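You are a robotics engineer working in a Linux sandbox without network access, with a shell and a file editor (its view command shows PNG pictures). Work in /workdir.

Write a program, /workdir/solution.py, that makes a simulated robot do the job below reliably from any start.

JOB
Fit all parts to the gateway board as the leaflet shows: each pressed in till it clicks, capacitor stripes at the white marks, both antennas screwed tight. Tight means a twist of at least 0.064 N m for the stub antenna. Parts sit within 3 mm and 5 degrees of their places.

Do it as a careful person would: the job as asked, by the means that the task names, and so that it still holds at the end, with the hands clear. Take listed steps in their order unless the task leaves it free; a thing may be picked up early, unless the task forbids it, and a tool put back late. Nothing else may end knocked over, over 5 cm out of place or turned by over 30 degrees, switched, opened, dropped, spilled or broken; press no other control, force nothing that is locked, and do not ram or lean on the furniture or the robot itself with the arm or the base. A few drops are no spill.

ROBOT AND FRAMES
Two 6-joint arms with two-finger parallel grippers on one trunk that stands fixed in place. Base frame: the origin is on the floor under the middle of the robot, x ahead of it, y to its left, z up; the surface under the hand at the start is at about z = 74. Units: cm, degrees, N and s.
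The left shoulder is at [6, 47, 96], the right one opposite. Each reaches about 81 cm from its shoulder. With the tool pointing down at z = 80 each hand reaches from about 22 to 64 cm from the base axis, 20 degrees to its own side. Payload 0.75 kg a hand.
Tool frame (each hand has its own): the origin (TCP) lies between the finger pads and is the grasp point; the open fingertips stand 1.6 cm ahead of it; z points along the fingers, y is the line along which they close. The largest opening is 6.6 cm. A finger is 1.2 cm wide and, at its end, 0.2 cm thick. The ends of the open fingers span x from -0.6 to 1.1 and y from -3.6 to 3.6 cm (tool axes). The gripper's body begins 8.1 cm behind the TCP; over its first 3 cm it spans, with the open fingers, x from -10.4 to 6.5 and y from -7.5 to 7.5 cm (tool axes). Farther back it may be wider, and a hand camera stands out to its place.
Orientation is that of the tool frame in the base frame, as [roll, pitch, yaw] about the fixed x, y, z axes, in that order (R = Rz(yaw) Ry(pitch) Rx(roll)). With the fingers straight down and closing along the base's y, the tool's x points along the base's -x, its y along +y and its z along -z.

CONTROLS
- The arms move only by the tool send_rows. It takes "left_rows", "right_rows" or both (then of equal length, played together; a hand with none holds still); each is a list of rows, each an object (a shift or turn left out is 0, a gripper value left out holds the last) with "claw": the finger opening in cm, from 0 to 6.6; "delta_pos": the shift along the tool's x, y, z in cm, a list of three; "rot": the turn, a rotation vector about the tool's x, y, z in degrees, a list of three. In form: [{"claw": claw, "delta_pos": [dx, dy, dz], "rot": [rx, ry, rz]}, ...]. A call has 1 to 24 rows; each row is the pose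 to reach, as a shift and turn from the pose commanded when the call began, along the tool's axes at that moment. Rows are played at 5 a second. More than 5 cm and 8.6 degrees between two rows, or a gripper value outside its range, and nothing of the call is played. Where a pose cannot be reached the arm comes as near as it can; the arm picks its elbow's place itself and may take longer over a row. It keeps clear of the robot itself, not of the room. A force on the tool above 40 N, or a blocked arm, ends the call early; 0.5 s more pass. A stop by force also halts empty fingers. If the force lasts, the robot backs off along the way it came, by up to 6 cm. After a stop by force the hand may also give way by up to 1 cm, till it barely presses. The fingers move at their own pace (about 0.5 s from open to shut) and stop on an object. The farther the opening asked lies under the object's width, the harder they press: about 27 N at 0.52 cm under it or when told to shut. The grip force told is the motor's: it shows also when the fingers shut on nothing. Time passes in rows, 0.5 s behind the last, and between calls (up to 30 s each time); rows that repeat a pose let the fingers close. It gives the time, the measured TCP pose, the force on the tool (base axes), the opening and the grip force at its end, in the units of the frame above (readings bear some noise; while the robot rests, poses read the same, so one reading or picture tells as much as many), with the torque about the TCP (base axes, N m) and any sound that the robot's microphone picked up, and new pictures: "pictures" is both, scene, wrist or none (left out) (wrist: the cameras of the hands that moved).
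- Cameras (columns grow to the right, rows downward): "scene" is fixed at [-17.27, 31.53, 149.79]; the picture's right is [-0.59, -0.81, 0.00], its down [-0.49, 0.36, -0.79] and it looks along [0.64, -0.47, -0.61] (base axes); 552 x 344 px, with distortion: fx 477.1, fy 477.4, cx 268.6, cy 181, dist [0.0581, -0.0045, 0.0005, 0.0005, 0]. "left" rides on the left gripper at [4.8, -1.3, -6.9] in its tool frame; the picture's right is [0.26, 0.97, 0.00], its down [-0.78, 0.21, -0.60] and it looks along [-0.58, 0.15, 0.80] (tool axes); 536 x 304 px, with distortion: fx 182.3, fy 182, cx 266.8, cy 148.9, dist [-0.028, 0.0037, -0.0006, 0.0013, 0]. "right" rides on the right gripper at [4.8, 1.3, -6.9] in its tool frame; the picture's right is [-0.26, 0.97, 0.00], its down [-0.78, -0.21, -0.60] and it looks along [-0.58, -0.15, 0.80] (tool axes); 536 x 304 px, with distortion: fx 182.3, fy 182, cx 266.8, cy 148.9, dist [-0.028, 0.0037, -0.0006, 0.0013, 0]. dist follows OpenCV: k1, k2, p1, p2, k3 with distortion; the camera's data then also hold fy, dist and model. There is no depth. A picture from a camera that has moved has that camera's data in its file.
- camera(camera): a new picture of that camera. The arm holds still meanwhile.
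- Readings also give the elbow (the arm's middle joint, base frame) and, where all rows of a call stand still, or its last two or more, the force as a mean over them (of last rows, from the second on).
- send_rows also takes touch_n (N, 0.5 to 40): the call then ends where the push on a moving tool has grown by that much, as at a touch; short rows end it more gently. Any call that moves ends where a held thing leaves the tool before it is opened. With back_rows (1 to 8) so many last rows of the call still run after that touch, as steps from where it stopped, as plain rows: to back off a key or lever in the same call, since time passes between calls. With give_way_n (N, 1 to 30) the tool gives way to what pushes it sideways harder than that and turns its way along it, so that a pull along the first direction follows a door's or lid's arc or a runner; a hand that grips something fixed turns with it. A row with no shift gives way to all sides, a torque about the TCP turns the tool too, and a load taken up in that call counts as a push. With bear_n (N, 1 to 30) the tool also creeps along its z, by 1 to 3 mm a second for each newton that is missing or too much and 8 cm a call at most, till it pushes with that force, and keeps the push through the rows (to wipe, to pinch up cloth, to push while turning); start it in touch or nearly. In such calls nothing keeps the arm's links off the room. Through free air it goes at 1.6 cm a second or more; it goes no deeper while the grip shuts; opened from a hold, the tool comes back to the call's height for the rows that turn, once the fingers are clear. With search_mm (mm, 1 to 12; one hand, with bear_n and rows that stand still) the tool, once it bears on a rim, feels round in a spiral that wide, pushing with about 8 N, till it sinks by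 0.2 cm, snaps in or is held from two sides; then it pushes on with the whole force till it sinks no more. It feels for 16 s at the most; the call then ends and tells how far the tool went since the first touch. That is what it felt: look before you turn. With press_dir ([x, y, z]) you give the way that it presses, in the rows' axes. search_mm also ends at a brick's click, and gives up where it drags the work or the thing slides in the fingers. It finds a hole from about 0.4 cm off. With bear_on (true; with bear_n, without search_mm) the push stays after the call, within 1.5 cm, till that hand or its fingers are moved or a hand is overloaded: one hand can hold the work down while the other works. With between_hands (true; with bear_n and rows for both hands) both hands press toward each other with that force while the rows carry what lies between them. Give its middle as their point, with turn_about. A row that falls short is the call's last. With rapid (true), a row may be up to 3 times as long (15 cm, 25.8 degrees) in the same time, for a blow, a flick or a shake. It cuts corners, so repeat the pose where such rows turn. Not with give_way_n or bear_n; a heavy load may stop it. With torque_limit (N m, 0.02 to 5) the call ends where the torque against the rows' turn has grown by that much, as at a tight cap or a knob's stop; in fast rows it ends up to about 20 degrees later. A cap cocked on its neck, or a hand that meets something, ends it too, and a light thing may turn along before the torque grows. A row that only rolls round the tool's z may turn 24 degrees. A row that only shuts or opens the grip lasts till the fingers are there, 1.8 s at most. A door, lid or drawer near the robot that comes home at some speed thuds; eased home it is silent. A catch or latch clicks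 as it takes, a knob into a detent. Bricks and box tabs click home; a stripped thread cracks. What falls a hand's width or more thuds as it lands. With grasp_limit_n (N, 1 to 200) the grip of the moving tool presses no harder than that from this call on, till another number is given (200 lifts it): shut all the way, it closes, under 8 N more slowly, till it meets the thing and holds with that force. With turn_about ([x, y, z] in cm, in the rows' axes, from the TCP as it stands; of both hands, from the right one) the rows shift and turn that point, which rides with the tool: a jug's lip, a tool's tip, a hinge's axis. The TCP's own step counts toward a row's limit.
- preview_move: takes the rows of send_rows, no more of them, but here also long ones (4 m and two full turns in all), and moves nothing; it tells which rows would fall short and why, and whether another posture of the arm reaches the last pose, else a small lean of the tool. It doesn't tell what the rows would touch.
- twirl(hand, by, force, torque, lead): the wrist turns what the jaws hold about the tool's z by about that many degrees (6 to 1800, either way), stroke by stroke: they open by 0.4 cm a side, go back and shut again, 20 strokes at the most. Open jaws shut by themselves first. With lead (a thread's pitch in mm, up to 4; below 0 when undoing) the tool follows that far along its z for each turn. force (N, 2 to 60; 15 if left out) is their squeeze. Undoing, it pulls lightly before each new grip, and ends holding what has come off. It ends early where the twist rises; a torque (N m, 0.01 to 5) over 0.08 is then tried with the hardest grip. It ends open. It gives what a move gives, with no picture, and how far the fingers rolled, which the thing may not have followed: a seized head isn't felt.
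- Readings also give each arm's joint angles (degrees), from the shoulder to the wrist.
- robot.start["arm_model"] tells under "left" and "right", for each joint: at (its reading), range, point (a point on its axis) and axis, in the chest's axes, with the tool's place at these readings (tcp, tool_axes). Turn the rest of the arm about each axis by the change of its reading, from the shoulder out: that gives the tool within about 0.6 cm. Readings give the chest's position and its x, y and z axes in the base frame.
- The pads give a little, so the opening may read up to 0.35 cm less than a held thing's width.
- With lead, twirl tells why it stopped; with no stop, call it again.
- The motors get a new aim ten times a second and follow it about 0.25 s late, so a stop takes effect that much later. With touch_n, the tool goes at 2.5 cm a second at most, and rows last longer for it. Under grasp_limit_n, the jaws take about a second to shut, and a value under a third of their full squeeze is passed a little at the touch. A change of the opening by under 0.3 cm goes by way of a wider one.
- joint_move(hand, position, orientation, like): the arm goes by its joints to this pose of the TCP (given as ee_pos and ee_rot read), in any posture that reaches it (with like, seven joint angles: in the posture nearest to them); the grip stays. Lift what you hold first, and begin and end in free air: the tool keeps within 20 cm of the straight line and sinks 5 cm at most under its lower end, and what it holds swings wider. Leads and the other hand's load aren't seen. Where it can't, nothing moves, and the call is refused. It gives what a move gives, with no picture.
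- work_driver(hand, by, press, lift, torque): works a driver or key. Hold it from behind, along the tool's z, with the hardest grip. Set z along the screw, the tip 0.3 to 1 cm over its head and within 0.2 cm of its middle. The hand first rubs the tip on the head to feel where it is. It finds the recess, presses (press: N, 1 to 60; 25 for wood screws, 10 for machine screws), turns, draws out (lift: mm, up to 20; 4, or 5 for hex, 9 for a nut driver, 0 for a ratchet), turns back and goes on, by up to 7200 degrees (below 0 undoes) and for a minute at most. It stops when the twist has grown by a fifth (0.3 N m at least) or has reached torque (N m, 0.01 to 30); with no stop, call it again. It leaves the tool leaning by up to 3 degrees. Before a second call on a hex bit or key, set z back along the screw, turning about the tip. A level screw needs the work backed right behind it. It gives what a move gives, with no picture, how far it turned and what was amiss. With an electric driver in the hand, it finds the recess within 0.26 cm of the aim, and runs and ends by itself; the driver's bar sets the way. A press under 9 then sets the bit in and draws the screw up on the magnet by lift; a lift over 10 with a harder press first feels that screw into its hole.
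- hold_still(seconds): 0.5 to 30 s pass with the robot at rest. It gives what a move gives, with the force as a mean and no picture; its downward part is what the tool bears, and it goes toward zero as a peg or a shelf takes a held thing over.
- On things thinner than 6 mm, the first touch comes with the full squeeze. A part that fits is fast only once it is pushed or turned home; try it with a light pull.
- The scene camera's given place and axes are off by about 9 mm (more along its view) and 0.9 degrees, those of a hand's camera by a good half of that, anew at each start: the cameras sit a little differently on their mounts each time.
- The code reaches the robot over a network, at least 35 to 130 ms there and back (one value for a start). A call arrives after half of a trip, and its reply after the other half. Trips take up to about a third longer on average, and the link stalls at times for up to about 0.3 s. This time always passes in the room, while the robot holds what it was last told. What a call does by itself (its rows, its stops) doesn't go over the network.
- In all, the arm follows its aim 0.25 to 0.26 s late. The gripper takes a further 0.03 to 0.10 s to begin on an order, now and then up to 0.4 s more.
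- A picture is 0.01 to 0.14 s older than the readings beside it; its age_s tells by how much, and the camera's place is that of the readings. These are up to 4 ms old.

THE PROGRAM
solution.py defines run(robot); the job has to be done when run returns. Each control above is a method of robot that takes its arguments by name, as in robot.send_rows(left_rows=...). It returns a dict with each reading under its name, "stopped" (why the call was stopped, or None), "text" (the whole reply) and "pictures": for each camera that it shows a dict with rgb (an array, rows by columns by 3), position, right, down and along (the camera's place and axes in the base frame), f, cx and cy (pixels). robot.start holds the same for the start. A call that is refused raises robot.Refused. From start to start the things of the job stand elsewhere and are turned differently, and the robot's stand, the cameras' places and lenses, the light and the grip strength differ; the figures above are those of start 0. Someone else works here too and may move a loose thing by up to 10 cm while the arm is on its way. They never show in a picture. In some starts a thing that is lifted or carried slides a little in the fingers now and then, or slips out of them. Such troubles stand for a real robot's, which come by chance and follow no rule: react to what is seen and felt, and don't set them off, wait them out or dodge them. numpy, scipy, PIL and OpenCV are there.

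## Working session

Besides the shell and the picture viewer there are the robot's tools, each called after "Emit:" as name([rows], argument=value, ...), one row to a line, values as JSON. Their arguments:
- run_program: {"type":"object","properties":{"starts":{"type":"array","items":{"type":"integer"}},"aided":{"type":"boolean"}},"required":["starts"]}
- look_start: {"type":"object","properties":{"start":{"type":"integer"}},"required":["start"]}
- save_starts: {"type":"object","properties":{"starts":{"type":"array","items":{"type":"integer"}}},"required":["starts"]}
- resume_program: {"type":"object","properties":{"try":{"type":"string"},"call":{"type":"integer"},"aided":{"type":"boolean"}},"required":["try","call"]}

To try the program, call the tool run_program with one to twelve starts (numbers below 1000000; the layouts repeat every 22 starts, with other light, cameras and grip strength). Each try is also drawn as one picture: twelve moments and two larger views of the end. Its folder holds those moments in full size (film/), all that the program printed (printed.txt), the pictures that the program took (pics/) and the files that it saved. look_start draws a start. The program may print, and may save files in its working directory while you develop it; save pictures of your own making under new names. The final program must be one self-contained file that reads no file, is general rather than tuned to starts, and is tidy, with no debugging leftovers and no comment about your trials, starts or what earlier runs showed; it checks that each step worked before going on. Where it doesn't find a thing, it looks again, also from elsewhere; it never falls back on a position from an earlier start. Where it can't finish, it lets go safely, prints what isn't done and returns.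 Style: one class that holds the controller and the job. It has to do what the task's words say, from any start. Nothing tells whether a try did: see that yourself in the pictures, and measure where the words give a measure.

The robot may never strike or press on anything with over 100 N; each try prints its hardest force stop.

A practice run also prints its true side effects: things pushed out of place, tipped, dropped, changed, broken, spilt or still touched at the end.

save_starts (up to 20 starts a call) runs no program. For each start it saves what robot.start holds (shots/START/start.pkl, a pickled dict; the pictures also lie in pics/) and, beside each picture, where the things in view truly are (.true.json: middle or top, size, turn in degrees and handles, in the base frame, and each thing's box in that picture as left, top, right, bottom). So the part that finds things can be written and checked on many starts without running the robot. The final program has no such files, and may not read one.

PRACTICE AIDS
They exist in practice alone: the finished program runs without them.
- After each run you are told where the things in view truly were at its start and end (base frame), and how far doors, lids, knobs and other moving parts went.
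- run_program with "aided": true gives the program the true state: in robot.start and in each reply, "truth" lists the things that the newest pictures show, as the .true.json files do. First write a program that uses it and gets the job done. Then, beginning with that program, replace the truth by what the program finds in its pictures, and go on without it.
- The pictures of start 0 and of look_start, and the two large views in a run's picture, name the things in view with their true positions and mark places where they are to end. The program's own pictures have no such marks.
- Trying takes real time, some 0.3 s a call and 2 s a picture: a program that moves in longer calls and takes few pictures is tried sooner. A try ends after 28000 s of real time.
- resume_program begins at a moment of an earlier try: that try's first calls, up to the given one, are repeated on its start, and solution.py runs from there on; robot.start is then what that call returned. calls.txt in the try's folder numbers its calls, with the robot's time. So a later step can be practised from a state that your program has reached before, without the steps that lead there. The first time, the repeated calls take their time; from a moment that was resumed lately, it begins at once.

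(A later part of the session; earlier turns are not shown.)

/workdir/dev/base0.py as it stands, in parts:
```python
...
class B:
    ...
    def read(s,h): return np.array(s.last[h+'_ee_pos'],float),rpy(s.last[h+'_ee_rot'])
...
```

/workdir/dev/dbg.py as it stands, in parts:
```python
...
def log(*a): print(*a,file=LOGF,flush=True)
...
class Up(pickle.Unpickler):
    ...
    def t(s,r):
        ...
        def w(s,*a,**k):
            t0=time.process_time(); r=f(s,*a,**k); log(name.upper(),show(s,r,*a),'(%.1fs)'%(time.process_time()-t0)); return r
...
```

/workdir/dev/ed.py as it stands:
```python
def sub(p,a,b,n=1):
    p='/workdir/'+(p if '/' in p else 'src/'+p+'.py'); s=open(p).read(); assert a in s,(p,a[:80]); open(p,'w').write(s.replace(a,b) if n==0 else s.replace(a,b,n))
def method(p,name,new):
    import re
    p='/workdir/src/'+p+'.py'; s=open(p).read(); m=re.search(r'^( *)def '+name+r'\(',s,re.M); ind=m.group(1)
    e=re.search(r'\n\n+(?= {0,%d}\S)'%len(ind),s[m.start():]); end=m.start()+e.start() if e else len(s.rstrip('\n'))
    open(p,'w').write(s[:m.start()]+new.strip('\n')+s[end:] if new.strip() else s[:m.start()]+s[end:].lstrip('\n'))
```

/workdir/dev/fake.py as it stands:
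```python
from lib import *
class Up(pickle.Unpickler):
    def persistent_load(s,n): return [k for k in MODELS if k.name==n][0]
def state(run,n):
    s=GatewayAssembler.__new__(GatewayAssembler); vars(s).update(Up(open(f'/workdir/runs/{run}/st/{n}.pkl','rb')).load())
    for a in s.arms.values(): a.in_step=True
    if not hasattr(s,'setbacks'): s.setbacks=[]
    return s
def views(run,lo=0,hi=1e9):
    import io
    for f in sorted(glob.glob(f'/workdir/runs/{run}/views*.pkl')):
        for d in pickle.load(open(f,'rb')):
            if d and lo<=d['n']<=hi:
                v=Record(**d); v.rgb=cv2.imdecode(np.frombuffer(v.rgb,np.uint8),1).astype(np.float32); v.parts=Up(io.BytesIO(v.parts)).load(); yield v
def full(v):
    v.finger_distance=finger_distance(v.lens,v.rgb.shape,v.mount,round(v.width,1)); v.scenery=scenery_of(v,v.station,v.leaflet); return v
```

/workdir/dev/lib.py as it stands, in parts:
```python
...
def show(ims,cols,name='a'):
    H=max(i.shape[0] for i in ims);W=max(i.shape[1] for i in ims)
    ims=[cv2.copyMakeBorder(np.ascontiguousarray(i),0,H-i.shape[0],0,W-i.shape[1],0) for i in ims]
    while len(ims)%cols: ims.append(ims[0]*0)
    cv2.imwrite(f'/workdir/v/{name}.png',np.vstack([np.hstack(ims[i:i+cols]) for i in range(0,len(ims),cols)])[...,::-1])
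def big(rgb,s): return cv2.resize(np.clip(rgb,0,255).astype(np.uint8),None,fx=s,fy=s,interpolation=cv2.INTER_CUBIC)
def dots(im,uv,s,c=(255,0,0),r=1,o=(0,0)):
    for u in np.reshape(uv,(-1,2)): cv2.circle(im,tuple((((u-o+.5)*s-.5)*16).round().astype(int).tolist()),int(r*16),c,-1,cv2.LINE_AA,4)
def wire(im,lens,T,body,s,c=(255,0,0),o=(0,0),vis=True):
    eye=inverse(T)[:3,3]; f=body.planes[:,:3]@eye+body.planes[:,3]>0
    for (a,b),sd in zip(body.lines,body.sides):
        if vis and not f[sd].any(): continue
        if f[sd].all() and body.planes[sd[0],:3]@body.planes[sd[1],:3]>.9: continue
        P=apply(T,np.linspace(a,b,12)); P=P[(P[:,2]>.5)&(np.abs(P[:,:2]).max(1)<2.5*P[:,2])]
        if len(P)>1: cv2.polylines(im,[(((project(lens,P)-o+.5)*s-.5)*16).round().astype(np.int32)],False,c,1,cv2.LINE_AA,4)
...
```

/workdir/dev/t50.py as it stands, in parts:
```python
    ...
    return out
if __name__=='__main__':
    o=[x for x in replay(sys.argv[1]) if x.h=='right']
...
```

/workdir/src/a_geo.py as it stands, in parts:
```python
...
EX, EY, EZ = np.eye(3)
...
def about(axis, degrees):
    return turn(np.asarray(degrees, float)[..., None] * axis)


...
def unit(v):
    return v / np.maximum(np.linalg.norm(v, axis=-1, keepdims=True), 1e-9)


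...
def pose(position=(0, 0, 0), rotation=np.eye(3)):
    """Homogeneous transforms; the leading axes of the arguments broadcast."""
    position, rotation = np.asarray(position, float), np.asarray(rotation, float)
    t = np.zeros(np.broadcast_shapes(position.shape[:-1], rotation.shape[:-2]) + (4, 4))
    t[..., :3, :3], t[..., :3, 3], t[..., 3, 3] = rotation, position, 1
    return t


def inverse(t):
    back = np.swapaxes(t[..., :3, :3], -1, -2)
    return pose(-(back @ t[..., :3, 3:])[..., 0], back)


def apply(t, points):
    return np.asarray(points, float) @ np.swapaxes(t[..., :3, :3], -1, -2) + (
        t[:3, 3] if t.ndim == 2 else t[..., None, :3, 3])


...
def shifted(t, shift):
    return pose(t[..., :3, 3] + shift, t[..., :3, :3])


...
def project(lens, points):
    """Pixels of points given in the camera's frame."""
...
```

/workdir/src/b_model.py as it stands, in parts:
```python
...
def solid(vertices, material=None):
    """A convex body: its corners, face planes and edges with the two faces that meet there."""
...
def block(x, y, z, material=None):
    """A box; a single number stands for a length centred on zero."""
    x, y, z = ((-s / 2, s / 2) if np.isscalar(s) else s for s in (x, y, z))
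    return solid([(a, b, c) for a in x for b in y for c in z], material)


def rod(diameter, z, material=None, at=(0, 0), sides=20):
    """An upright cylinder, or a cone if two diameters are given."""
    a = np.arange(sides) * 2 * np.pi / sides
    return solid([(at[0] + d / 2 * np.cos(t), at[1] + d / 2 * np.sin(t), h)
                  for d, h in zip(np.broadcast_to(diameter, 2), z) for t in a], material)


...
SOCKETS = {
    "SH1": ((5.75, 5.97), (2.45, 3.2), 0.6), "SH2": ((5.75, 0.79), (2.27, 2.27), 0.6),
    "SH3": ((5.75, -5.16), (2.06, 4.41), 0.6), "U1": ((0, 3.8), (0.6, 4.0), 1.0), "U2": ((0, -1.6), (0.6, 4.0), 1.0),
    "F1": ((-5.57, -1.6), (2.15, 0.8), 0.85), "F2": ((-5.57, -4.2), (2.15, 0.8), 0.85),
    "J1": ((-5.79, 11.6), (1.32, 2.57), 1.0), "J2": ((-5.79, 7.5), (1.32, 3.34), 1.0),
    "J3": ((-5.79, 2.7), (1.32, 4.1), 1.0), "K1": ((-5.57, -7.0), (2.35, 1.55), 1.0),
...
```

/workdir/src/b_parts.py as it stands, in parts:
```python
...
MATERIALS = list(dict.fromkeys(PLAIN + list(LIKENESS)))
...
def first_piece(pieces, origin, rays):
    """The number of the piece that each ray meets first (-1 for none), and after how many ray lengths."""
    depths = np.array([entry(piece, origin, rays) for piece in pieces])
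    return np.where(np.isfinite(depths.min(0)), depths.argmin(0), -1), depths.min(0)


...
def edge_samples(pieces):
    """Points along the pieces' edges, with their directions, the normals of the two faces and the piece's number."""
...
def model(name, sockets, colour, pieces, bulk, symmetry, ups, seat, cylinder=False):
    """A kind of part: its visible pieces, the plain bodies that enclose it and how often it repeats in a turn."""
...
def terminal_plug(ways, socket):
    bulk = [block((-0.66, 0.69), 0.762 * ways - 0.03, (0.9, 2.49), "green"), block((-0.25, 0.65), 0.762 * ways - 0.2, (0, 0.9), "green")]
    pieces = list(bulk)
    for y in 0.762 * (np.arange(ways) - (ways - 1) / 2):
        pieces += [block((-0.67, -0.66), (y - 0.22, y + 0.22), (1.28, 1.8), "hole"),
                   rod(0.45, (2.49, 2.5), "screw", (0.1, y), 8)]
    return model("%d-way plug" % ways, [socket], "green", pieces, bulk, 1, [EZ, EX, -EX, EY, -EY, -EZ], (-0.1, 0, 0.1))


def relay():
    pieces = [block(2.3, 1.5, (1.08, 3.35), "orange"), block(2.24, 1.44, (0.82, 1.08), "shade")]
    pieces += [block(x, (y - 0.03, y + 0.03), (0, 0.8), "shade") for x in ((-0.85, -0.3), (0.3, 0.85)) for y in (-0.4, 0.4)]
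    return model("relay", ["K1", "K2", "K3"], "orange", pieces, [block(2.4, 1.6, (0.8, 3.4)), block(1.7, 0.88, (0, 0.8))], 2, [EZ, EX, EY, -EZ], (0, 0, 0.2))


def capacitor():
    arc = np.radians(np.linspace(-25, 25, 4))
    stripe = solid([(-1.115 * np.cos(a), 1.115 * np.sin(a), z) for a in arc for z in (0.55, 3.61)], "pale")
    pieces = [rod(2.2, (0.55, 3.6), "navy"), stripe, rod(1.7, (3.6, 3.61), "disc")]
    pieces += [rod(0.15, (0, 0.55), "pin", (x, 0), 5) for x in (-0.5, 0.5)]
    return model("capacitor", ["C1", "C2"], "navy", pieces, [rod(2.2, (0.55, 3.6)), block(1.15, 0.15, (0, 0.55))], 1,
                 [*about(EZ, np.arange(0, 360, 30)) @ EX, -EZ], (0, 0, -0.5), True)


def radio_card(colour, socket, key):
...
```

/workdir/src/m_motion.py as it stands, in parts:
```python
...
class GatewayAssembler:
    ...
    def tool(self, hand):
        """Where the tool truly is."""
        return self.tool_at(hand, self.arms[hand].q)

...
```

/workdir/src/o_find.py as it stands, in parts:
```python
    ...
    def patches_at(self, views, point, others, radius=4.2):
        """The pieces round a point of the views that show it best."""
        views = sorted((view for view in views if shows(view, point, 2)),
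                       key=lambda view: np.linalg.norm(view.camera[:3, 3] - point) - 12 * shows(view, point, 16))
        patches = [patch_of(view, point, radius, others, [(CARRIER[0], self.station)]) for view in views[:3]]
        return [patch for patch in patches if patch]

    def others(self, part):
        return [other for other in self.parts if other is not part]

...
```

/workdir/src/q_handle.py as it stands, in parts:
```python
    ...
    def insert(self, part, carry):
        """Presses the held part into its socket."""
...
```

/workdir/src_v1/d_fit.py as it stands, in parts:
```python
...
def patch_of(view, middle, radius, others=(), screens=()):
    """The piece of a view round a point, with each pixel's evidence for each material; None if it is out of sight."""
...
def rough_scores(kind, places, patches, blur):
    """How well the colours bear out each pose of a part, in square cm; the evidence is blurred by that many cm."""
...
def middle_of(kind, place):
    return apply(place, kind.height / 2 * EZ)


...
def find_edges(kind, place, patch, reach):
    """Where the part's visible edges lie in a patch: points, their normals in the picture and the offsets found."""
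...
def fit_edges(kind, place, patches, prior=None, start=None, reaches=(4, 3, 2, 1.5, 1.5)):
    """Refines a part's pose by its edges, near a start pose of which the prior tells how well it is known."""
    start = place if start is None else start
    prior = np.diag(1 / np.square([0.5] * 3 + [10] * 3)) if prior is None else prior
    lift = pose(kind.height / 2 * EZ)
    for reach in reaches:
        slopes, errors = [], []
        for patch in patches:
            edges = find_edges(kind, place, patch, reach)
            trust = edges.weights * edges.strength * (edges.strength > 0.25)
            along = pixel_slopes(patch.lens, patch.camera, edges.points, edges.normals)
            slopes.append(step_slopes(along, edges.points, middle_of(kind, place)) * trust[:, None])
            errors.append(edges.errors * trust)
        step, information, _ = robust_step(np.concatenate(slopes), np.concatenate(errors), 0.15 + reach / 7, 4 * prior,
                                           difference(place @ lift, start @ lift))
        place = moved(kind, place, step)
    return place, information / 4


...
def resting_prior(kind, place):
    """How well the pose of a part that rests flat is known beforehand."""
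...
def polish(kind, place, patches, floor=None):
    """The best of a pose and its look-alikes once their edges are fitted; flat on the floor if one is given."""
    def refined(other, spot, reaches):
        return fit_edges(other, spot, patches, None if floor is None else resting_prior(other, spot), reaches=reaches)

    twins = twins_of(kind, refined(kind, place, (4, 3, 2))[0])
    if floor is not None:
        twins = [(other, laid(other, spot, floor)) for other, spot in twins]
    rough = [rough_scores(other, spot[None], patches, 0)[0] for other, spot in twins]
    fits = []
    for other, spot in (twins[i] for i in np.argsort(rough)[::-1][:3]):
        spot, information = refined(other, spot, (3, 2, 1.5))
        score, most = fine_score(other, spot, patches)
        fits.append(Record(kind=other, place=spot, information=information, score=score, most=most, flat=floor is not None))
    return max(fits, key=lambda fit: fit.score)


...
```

```bash
cd /workdir/dev; cat > t59.py <<'E'
from fake import *
import sys
# overlay of the nearest part's model, zoomed: t59.py RUN n1,n2 kindword
def over(v,kind,place,S=7,R=45):
    c=project(v.lens,apply(inverse(v.camera),middle_of(kind,place))).astype(int); o=np.maximum(c-R,0)
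    im=big(v.rgb[o[1]:o[1]+2*R,o[0]:o[0]+2*R]**.75*4,S)
    e=kind.edges; eye=inverse(place)@v.camera; f=(unit(eye[:3,3]-e.points)[:,None]*e.normals).sum(-1)
    k=np.nonzero((f.prod(1)<0)|((f.min(1)>0)&(e.normals.prod(1).sum(1)<.5)))[0]
    k=k[first_piece(kind.pieces,eye[:3,3],e.points[k]-eye[:3,3])[1]>.997]
    dots(im,project(v.lens,apply(inverse(eye),e.points[k])),S,(255,0,0),1.3,o); cv2.putText(im,str(v.n),(4,16),0,.55,(255,255,0),2); return im
if __name__=='__main__':
  ims=[]
  for run,ns in zip(sys.argv[2::2],sys.argv[3::2]):
    ns=[int(x) for x in ns.split(',')]
    for v in views(run,min(ns),max(ns)):
      if v.n in ns:
        P=[p for p in v.parts if sys.argv[1] in p.kind.name]
        for p in P:
            if p.state=='held': p.place=v.tool@p.in_hand
        p=min(P,key=lambda p:np.linalg.norm(p.place[:3,3]-v.tool[:3,3])); ims.append(over(v,p.kind,p.place))
  show(ims,3)
E
python t59.py capac 018_start4 53,62,64,111,112,113; python - <<'E'
from fake import *
for v in views('018_start4',64,64): print([t for t in v.truth if 'capac' in t['name']])
E
```

```text
[{'name': 'capacitor', 'centre': [53.2, -18.2, 79.1], 'size': [2.2, 2.2, 3.6], 'yaw': -90.0, 'tilt': 0, 'foot_top_z': [77.3, 80.8]}, {'name': 'capacitor', 'centre': [53.0, -46.9, 75.1], 'size': [2.2, 2.2, 3.6], 'yaw': 92.0, 'tilt': 90, 'foot_top_z': [73.7, 76.4]}]
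```

View /workdir/v/a.png

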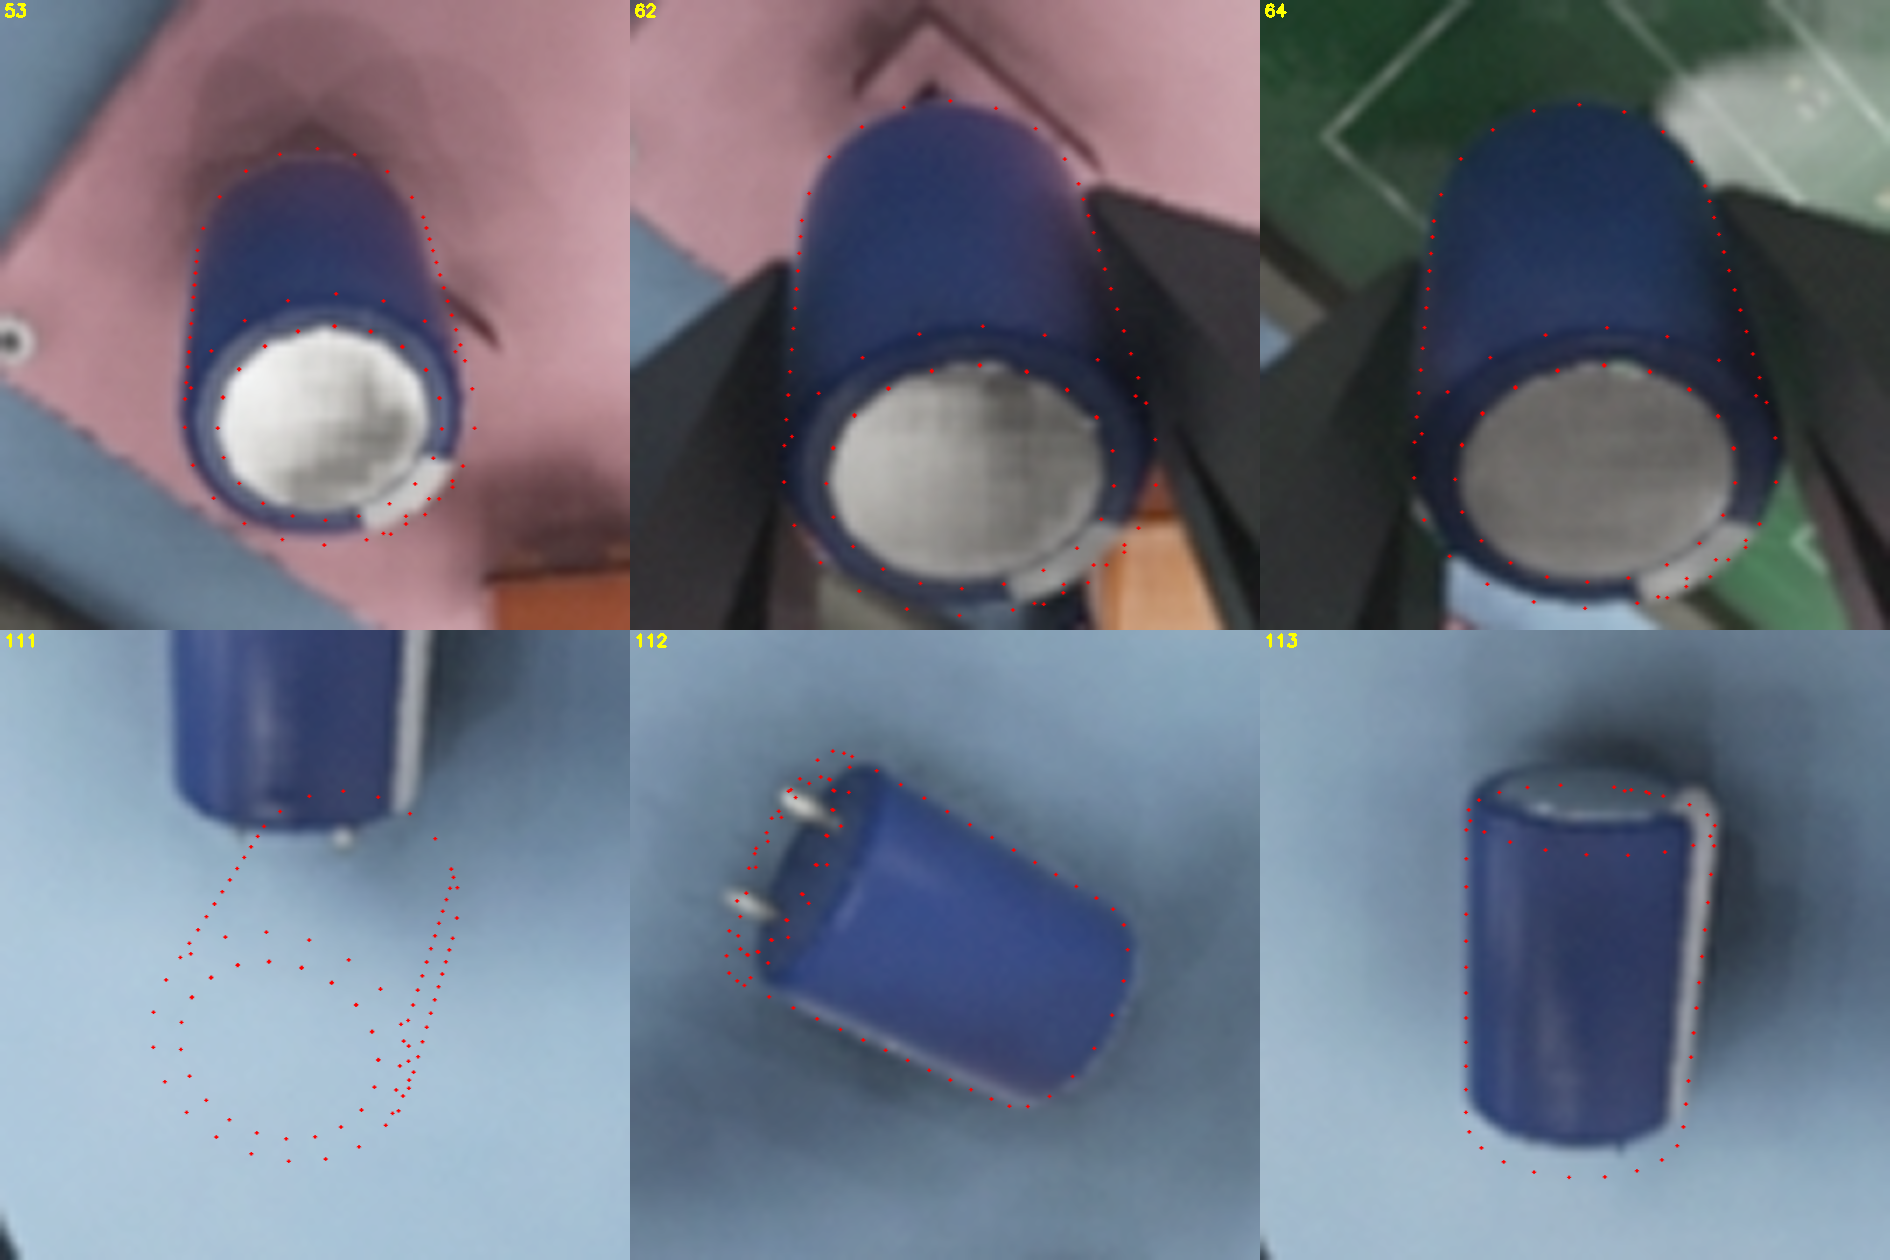

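```bash
cd /workdir/dev; cat > t60.py <<'E'
from fake import *
import sys,re
KEY={'can':'shield','heat':'heat','fuse':'fuse','plug':'plug','relay':'relay','capacitor':'capac','card':'card','antenna':'anten'}
np.set_printoptions(precision=2,suppress=True)
def key(k): return [v for a,v in KEY.items() if a in k.name][0]
def nearest(v,k,pt):
    T=[t for t in v.truth if key(k) in t['name']]
    t=min(T,key=lambda t:np.linalg.norm(np.array(t['centre'])-pt),default=None)
    return t if t and np.linalg.norm(np.array(t['centre'])-pt)<2.5 else None
for run in sys.argv[1:]:
    L=open(f'/workdir/runs/{run}/log.txt').read().split('\n'); n=0; S={}
    for l in L:
        if l.startswith('  #'): n=int(l.split()[0][1:])
        if l.startswith('SIGHT'): S[n]=np.array(re.findall(r'part-seat \[(.*?)\]',l)[0].split(),float)
    V=list(views(run)); last=V[-1]
    for v in V:
        if v.n in S:
            p=[p for p in v.parts if p.state=='held'][0]; k=p.kind; mid=middle_of(k,v.tool@p.in_hand); t=nearest(v,k,mid)
            sock=min(k.sockets,key=lambda s:np.linalg.norm(apply(v.station,(*SOCKETS[s][0],0))-mid))
            seat=middle_of(k,v.station@pose(k.seat+(*SOCKETS[sock][0],0)))
            ends=[nearest(w,k,seat) for w in V if any(getattr(q,'socket',0)==sock and q.state=='seated' for q in w.parts)]
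            ends=[e for e in ends if e and np.linalg.norm(np.array(e['centre'])-seat)<1.2]
            if t and ends:
                e=ends[-1]; d=np.array(t['centre'])-e['centre']; m=S[v.n]; mine=m[:3]+np.cross(np.radians(m[3:]),EZ*k.height/2)
                print(run[-6:],v.n,k.name,sock,'err',mine-d,'yaw',round(m[5]-((t['yaw']-e['yaw']+90)%180-90),1),'tilt',t['tilt'],round(np.hypot(*m[3:5]),1),'cam',unit(apply(inverse(v.tool@p.in_hand),v.camera[:3,3])).round(1),'seatT',apply(inverse(v.station),e['centre'])-apply(inverse(v.station),seat))
E
python t60.py 018_start0 018_start2 018_start3 018_start4 | sed 's/  */ /g' | awk 'NR%2==0 || /capac/'
```

```text
start0 104 red fuse F1 err [-0.02 -0.09 -0.03] yaw 0.3 tilt 1 0.8 cam [0.1 0.9 0.3] seatT [0.21 0.56 0.06]
start0 222 3-way plug J1 err [-0.27 -0.05 -0.04] yaw -0.1 tilt 2 0.7 cam [-0.1 -0.3 1. ] seatT [-0.09 0.45 -0.05]
start0 246 5-way plug J3 err [-0.28 0.05 -0.02] yaw 0.1 tilt 1 0.2 cam [ 0.4 -0.1 0.9] seatT [-0.01 0.55 -0.05]
start0 258 5-way plug J3 err [-0.22 0.04 -0.07] yaw 0.2 tilt 1 2.0 cam [ 0.4 -0.1 0.9] seatT [-0.01 0.55 -0.05]
start0 388 relay K1 err [-0.15 -0.03 -0.06] yaw -1.0 tilt 2 1.0 cam [0.1 0.4 0.9] seatT [0.16 0.56 0.03]
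start0 398 relay K1 err [-0.13 -0.08 -0.13] yaw -1.1 tilt 1 0.2 cam [0.1 0.4 0.9] seatT [0.16 0.56 0.03]
start2 61 3-way plug J1 err [-0.21 -0.08 -0.19] yaw 0.9 tilt 1 0.4 cam [-0.4 0.1 0.9] seatT [-0.3 -0.33 -0.05]
start2 88 4-way plug J2 err [-0.31 -0.08 0.01] yaw 0.4 tilt 1 0.3 cam [-0.1 0. 1. ] seatT [-0.33 -0.33 -0.05]
start2 97 4-way plug J2 err [-0.37 -0.1 0.01] yaw 1.0 tilt 0 0.3 cam [-0.1 0. 1. ] seatT [-0.33 -0.33 -0.05]
start2 108 4-way plug J2 err [-0.33 -0.12 -0.01] yaw 1.1 tilt 1 0.2 cam [-0.1 0. 1. ] seatT [-0.33 -0.33 -0.05]
start2 139 5-way plug J3 err [-0.24 0.07 0.06] yaw -0.5 tilt 2 0.5 cam [0.2 0.1 1. ] seatT [-0.35 -0.23 -0.05]
start2 163 4-way plug J2 err [-0.15 -0.07 -0.23] yaw 1.0 tilt 2 0.1 cam [-0.4 0.1 0.9] seatT [-0.33 -0.33 -0.05]
start2 204 relay K1 err [-0. 0.15 -0.06] yaw -1.1 tilt 1 0.1 cam [-0.1 -0.4 0.9] seatT [-0.23 -0.23 0.03]
start2 227 relay K2 err [-0.04 0.07 0.08] yaw -1.1 tilt 2 0.2 cam [0.1 0.4 0.9] seatT [-0.24 -0.23 0.03]
start2 269 relay K3 err [ 0.01 0.04 -0.1 ] yaw 0.2 tilt 2 0.3 cam [0.1 0.3 0.9] seatT [-0.25 -0.23 0.03]
start3 57 relay K1 err [ 0. 0.04 -0.09] yaw -0.1 tilt 0 0.5 cam [-0.1 -0.3 0.9] seatT [0.15 0.24 0.03]
start3 79 relay K2 err [ 0.02 0.09 -0.14] yaw -0.1 tilt 1 0.8 cam [-0.1 -0.4 0.9] seatT [0.17 0.24 0.03]
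start3 115 relay K3 err [ 0.03 -0. 0.02] yaw -0.3 tilt 2 0.7 cam [0.1 0.4 0.9] seatT [0.29 0.24 0.12]
start3 155 capacitor C1 err [ 0.01 0.02 -0.4 ] yaw -0.9 tilt 1 0.2 cam [-0.2 0. 1. ] seatT [ 0.05 0.38 -0. ]
start3 156 capacitor C1 err [-0. 0.04 -0.39] yaw -0.8 tilt 1 0.4 cam [-0.2 0. 1. ] seatT [ 0.05 0.38 -0. ]
start3 168 capacitor C1 err [ 0.03 0.04 -0.4 ] yaw -0.9 tilt 3 2.3 cam [-0.2 0. 1. ] seatT [ 0.05 0.38 -0. ]
start3 169 capacitor C1 err [ 0.06 0.08 -0.34] yaw -1.1 tilt 2 0.6 cam [-0.2 0. 1. ] seatT [ 0.05 0.38 -0. ]
start4 63 capacitor C1 err [-0.14 0.11 -0.39] yaw -0.7 tilt 1 0.4 cam [ 0.4 -0.3 0.9] seatT [ 0.19 -0.37 -0.11]
start4 64 capacitor C1 err [-0.18 0.09 -0.39] yaw -0.1 tilt 0 0.4 cam [ 0.4 -0.3 0.9] seatT [ 0.19 -0.37 -0.11]
start4 75 capacitor C1 err [-0.21 0.2 -0.98] yaw -1.0 tilt 1 0.8 cam [ 0.4 -0.3 0.9] seatT [ 0.19 -0.37 -0.11]
start4 76 capacitor C1 err [-0.33 0.26 -0.88] yaw -0.9 tilt 1 0.9 cam [ 0.4 -0.3 0.9] seatT [ 0.19 -0.37 -0.11]
start4 89 capacitor C1 err [-0.27 0.2 -1.32] yaw -1.0 tilt 1 0.2 cam [ 0.4 -0.3 0.9] seatT [ 0.19 -0.37 -0.11]
start4 90 capacitor C1 err [-0.4 0.33 -1.2 ] yaw -1.0 tilt 1 0.8 cam [ 0.4 -0.3 0.9] seatT [ 0.19 -0.37 -0.11]
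start4 170 capacitor C1 err [ 0.07 0.26 -0.73] yaw 11.7 tilt 179 1.4 cam [-0.5 -0.7 0.5] seatT [ 0.19 -0.37 -0.11]
start4 171 capacitor C1 err [ 0.16 0.21 -0.67] yaw 12.0 tilt 178 0.3 cam [-0.5 -0.7 0.5] seatT [ 0.19 -0.37 -0.11]
start4 182 capacitor C1 err [ 0.15 0.21 -0.75] yaw 12.0 tilt 179 1.2 cam [-0.5 -0.7 0.5] seatT [ 0.19 -0.37 -0.11]
start4 183 capacitor C1 err [ 0.09 0.28 -0.75] yaw 12.1 tilt 180 0.3 cam [-0.5 -0.7 0.5] seatT [ 0.19 -0.37 -0.11]
start4 194 capacitor C1 err [ 0.08 0.22 -0.72] yaw 11.7 tilt 178 1.7 cam [-0.5 -0.7 0.5] seatT [ 0.19 -0.37 -0.11]
start4 195 capacitor C1 err [ 0.09 0.23 -0.79] yaw 11.5 tilt 180 0.2 cam [-0.5 -0.7 0.5] seatT [ 0.19 -0.37 -0.11]
start4 225 capacitor C1 err [ 0.04 -0.02 -0.46] yaw -6.1 tilt 1 0.4 cam [-0.1 0.1 1. ] seatT [ 0.19 -0.37 -0.11]
start4 226 capacitor C1 err [-0. -0.06 -0.44] yaw -6.2 tilt 2 0.1 cam [-0.1 0.1 1. ] seatT [ 0.19 -0.37 -0.11]
```

```bash
cd /workdir/dev; cat > t61.py <<'E'
from fake import *
import sys
from t59 import over
np.set_printoptions(precision=3,suppress=True)
def cap(R,rd,z0,z1,ch,sw,so,si):
    body=solid(np.r_[rod(2*R,(z0+ch,z1-ch)).vertices,rod(2*R-2*ch,(z0,z1)).vertices],'navy')
    pieces=[body,block((-so,-si),sw,(z0+.02,z1+.005),'pale'),rod(2*rd,(z1,z1+.01),'disc')]+[rod(0.15,(0,z0),"pin",(x,0),5) for x in (-.5,.5)]
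    return Record(name='capacitor',pieces=pieces,edges=edge_samples(pieces),height=3.6,materials=np.array([MATERIALS.index(p.material) for p in pieces]+[-1]),hull=solid(np.concatenate([p.vertices for p in pieces])))
D=[]
for run,ns,dz in (('018_start3',(155,),.39),('018_start4',(62,64),.39),('018_start4',(225,),.45)):
    for v in views(run,min(ns)-1,max(ns)):
        if v.n in ns:
            p=[p for p in v.parts if p.state=='held'][0]; full(v); P=v.tool@p.in_hand
            if v.n==62: dzz=dz-.17
            else: dzz=dz
            m=middle_of(p.kind,P); d=v.camera[:3,3]-m; P=shifted(P,d/d[2]*dzz if run[-1]=='4' and v.n<100 else P[:3,2]*dzz)
            D.append((P,[patch_of(v,m,3.2)],np.diag(1/np.square([.2,.2,.02,2,2,8])),v))
for run,ns in (('018_start3',(146,)),('018_start4',(127,217,255)),('018_start2',(282,337,353))):
  for n in ns:
    s=state(run,n); V=[full(v) for v in views(run,n-4,n) if 'examine' in v.tag][-2:]
    p=min([p for p in s.parts if p.kind.name=='capacitor' and p.examined],key=lambda p:np.linalg.norm(p.place[:3,3]-V[-1].tool[:3,3]))
    D.append((p.place,s.patches_at(V,middle_of(p.kind,p.place),s.others(p),3.2),None,V[-1]))
def ev(x,draw=False):
    k=cap(*x); tot=0; ims=[]
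    for P,pa,prior,v in D:
        if prior is None: prior=resting_prior(k,P); prior[2,2]=1/.03**2; P=shifted(P,((74 if P[2,3]<75.3 else 74.48)+x[0]-P[2,3])*EZ)
        Q=fit_edges(k,P,pa,prior,reaches=(3,2,1.5))[0]
        for t in pa:
            e=find_edges(k,Q,t,2); tot+=(e.weights*e.strength*np.exp(-e.errors**2/.7)).sum()/e.weights.sum()
        if draw: ims.append(over(v,k,Q,6,42))
    if draw: show(ims,4)
    return tot
x=np.array([1.05,.83,.55,3.58,.06,.85,1.1,.8]); best=ev(x); print(best)
for it in range(2):
  for i in (0,1,3,4,5,6,7):
    for st in (.03,-.03):
        while True:
            y=x.copy(); y[i]+=st/(1+it)
            if y[4]<.005: break
            f=ev(y)
            if f>best: best,x=f,y
            else: break
  print(x,best)
ev(x,True)
E
time python t61.py
```

```text
10.96872805926578
[1.05 0.8  0.55 3.52 0.06 0.85 1.07 0.77] 12.3448014468935
[1.065 0.8   0.55  3.505 0.045 0.865 1.07  0.77 ] 12.5116557152564
real	0m28.031s
user	0m25.584s
sys	0m0.723s
```

View /workdir/v/a.png

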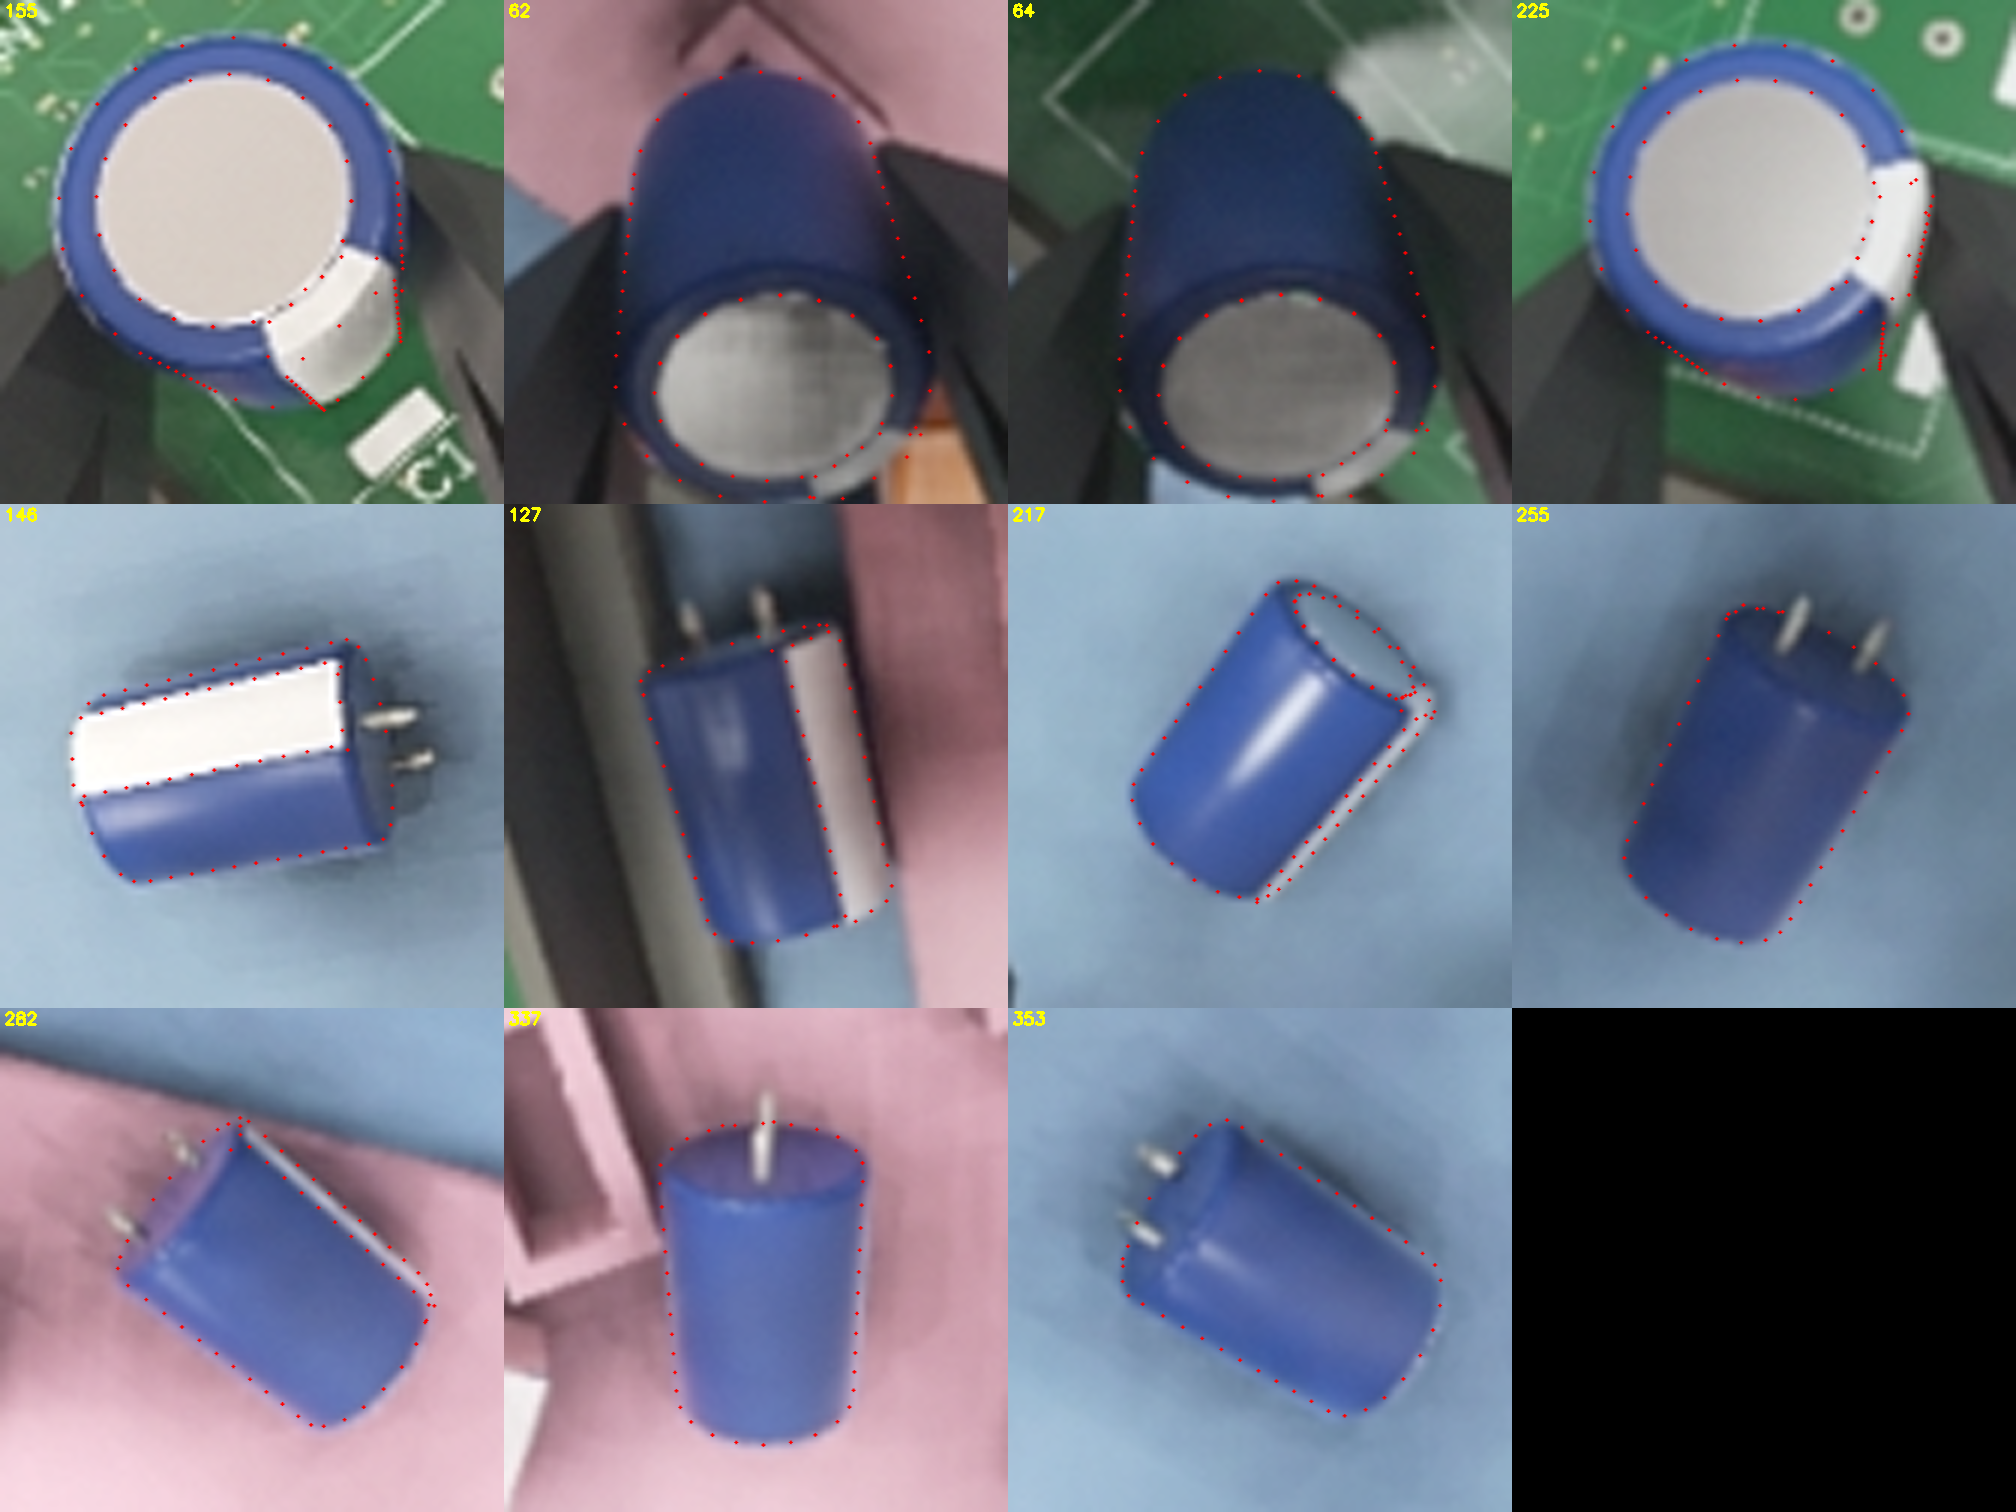

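```bash
cd /workdir; python - <<'E'
import sys; sys.path.insert(0,'dev')
from ed import *
method('b_parts','capacitor','''
def capacitor():
    body = solid(np.r_[rod(2.14, (0.65, 3.52)).vertices, rod(2.04, (0.6, 3.57)).vertices], "navy")
    arc = np.radians(np.linspace(-24, 24, 4))
    stripe = solid([(-r * np.cos(a), r * np.sin(a), z) for a in arc for r in (0.86, 1.09) for z in (0.62, 3.575)], "pale")
    pieces = [body, stripe, rod(1.6, (3.57, 3.58), "disc")] + [rod(0.17, (0, 0.6), "pin", (x, 0), 5) for x in (-0.5, 0.5)]
    return model("capacitor", ["C1", "C2"], "navy", pieces, [rod(2.18, (0.6, 3.6)), block(1.15, 0.15, (0, 0.6))], 1,
                 [*about(EZ, np.arange(0, 360, 30)) @ EX, -EZ], (0, 0, -0.55), True)
''')
sub('b_parts','(-0.1, 0, 0.1))','(-0.28, 0, 0.08))')
sub('b_parts','[EZ, EX, EY, -EZ], (0, 0, 0.2))','[EZ, EX, EY, -EZ], (-0.05, 0, 0.18))')
sub('d_fit','''    lift = pose(kind.height / 2 * EZ)
    alike = [other''','''    lift = pose((kind.height / 2 if "plug" in kind.name else kind.bulk[0].vertices[:, 2].mean()) * EZ)
    alike = [other''')
sub('d_fit','''    rough = [rough_scores(other, spot[None], patches, 0)[0] for other, spot in twins]
    fits = []
    for other, spot in (twins[i] for i in np.argsort(rough)[::-1][:3]):
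''','''    twins.sort(key=lambda twin: -rough_scores(twin[0], twin[1][None], patches, 0)[0])
    end_for_end = [twin for twin in twins[3:] if twin[1][:3, 2] @ twins[0][1][:3, 2] < -0.7]
    fits = []
    for other, spot in twins[:3] + end_for_end[:1]:
''')
E
cd dev; python - <<'E'
from fake import *
ims=[]
for v in views('018_start3',192,260):
    if v.hand=='left' and 'examine' in v.tag and len(ims)<9:
        im=big(v.rgb,1.2); cv2.putText(im,f'{v.n}',(4,16),0,.55,(255,255,0),2)
        for p in v.parts:
            if p.state=='loose':
                for b in p.kind.bulk: wire(im,v.lens,inverse(v.camera)@p.place,b,1.2)
        ims.append(im)
show(ims,3)
E
```

```text
(no output)
```

View /workdir/v/a.png

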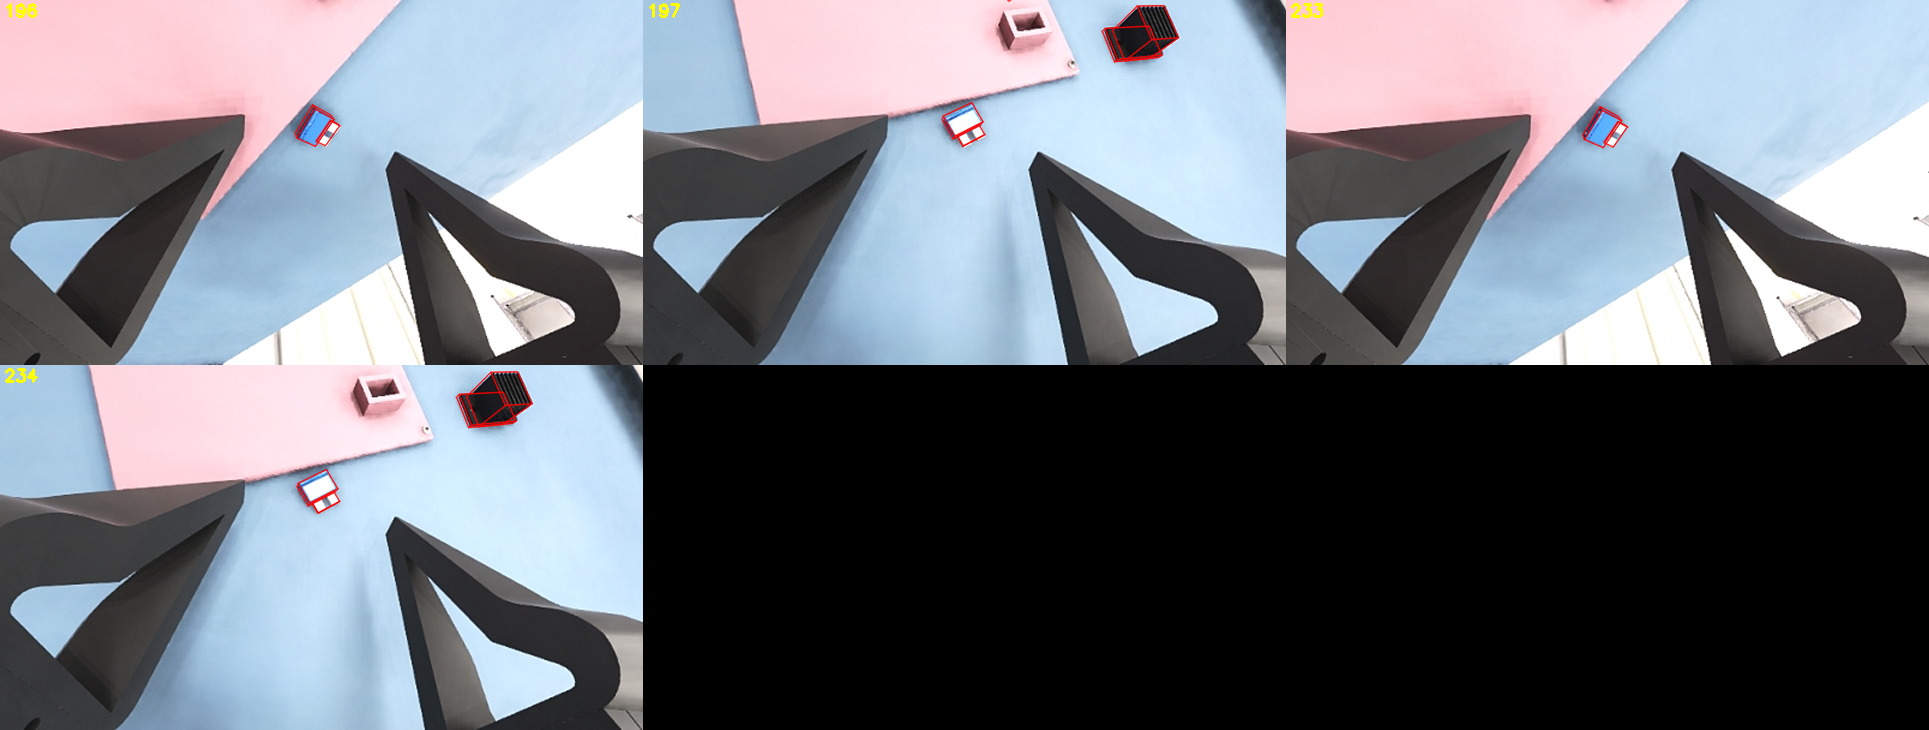

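```bash
cd /workdir/dev; python - <<'E'
from fake import *
ims=[]; V=list(views('018_start3',200,232))
P=V[-1].parts
for v in V:
    if v.hand=='left' and len(ims)<6 or (v.hand=='right' and len(ims) in(6,7,8) and v.n>215):
        im=big(v.rgb,1.2); cv2.putText(im,f'{v.n} {v.gains.round(2)}',(4,16),0,.55,(255,0,0),2)
        for p in P:
            if p.state=='loose':
                for b in p.kind.bulk: wire(im,v.lens,inverse(v.camera)@p.place,b,1.2)
        ims.append(im)
show(ims,3)
E
sed -n 80,173p ../src/n_calibrate.py
```

```text
            return np.maximum(slant(sights) - (40 if arm.board_fits else 20), 0) - 0.5 * np.minimum(apart, 80)

        for target in targets:
            known = len(arm.board_fits)
            distances = (17, 21, 25, 30, 36) if known > 1 else (26, 31, 36)
            _, q = self.viewpoint([hand], apply(self.station, target), distances, dislike)
            tried.append(q)
            view = self.look_from(hand, q)
            if len(arm.mount_fits) < 2:
                self.learn_mount(view)
            spread = (2, 2, 1, 3, 3, 4) if known == 0 else (1, 1, 0.7, 2, 2, 2.5) if known < 3 else (0.3,) * 3 + (0.7,) * 3
            self.learn_board(view, spread)
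        if len(arm.board_fits) < 3 or not arm.mount_fits:
            raise Trouble("the %s arm could not be calibrated" % hand)

    def sweep(self, spots, distance):
        """Takes pictures from this distance until all these spots of the bench have been seen."""
        views = []
        spots = spots[np.argsort(spots[:, 1] + 0.3 * spots[:, 0])]
        while len(spots):
            near = np.linalg.norm((spots - spots[0]) * [1, 0.6, 1], axis=1) < 0.55 * distance
            spin = self.rng.uniform(0, 6, 2)

            def dislike(sights, q):
                return 0.6 * np.abs(slant(sights) - 20) + sights[:, :2] @ spin

            try:
                view = self.look_from(*self.viewpoint(HANDS, spots[near].mean(0), distance + np.array([0, 4, 8]), dislike))
            except (Trouble, self.robot.Refused):
                spots = spots[~near]
                continue
            views.append(view)
            rays = spots - view.camera[:3, 3]
            covered = shows(view, spots, 14) & (slant(unit(rays)) < 52) & (np.linalg.norm(rays, axis=1) < 1.5 * distance)
            spots = spots[~covered] if covered[near].any() else spots[~near]
        return views

    def bench_spots(self):
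        """A grid over the part of the bench where loose things can lie."""
        local = grid(np.arange(-30, 25, 3), np.arange(-57, 58, 3), TABLE_LEVEL + 1)
        spots = apply(self.station, local[(np.abs(local[:, :2]) > (8, 13)).any(1)])
        behind = apply(inverse(self.leaflet), spots)
        return spots[(spots[:, 0] > 21) & ((behind[:, 0] < -1) | (np.abs(behind[:, 1]) > 23))]

    def learn_mount(self, view):
        """Uses the fingers' outlines in a picture for the calibration."""
        arm = self.arms[view.hand]
        fit = measure_mount(view, MOUNT[view.hand], self.rng)
        if fit:
            arm.mount_fits.append(Record(camera=fit.camera, weight=weight_root(fit.information, (0.1,) * 3 + (0.2,) * 3)))
            self.calibrate()
        return fit

    def learn_board(self, view, spread):
        """Uses the board's print in a picture for the calibration; tells whether it was recognised."""
        self.place_view(view)
        back = inverse(self.station)
        fit = measure_board(view, back @ view.camera, spread, self.board_blockers(view), self.rng)
        if fit.found < 50 or fit.found < 0.6 * fit.tried:
            return False
        self.arms[view.hand].board_fits.append(
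            Record(q=view.q, camera=fit.camera, weight=weight_root(fit.information, (0.03,) * 3 + (0.08,) * 3)))
        self.calibrate()
        self.place_view(view)
        return True

    def board_blockers(self, view):
        back = inverse(self.station)
        near = [(part.kind.hull, back @ self.place_of(part)) for part in self.parts]
        return [(body, np.eye(4)) for body in FIXTURES] + [b for b in near if (np.abs(b[1][:2, 3]) < (14, 20)).all()]

    def calibrate(self):
        """Fits the station's place and each arm's joint offsets, base and camera mount to all measurements."""
        def unpack(x):
            station = nudged(self.station, np.insert(x[..., :3], [2, 2, 2], 0, axis=-1))
            return station, {hand: (p[..., :6], base_pose(hand, p[..., 6:12]), nudged(MOUNT[hand], p[..., 12:]))
                             for hand, p in zip(HANDS, (x[..., 3:21], x[..., 21:]))}

        def errors(x):
            station, arms = unpack(x)
            parts = [x[:, :3] / 30, x[:, 3:] / np.tile(CALIBRATION_SPREAD, 2)]
            for hand, (offsets, base, mount) in arms.items():
                parts += [difference(mount, fit.camera) @ fit.weight.T for fit in self.arms[hand].mount_fits]
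                parts += [difference(inverse(station) @ base @ forward(hand, fit.q + offsets) @ mount, fit.camera)
                          @ fit.weight.T for fit in self.arms[hand].board_fits]
            return np.hstack(parts)

        x, self.misfit = least_errors(errors, np.r_[np.zeros(3), self.calibration], 5)
        station, arms = unpack(x)
        self.leaflet = station @ inverse(self.station) @ self.leaflet
        self.station, self.calibration = station, x[3:]
        for hand, arm in self.arms.items():
            arm.offsets, arm.base, arm.mount = arms[hand]
```

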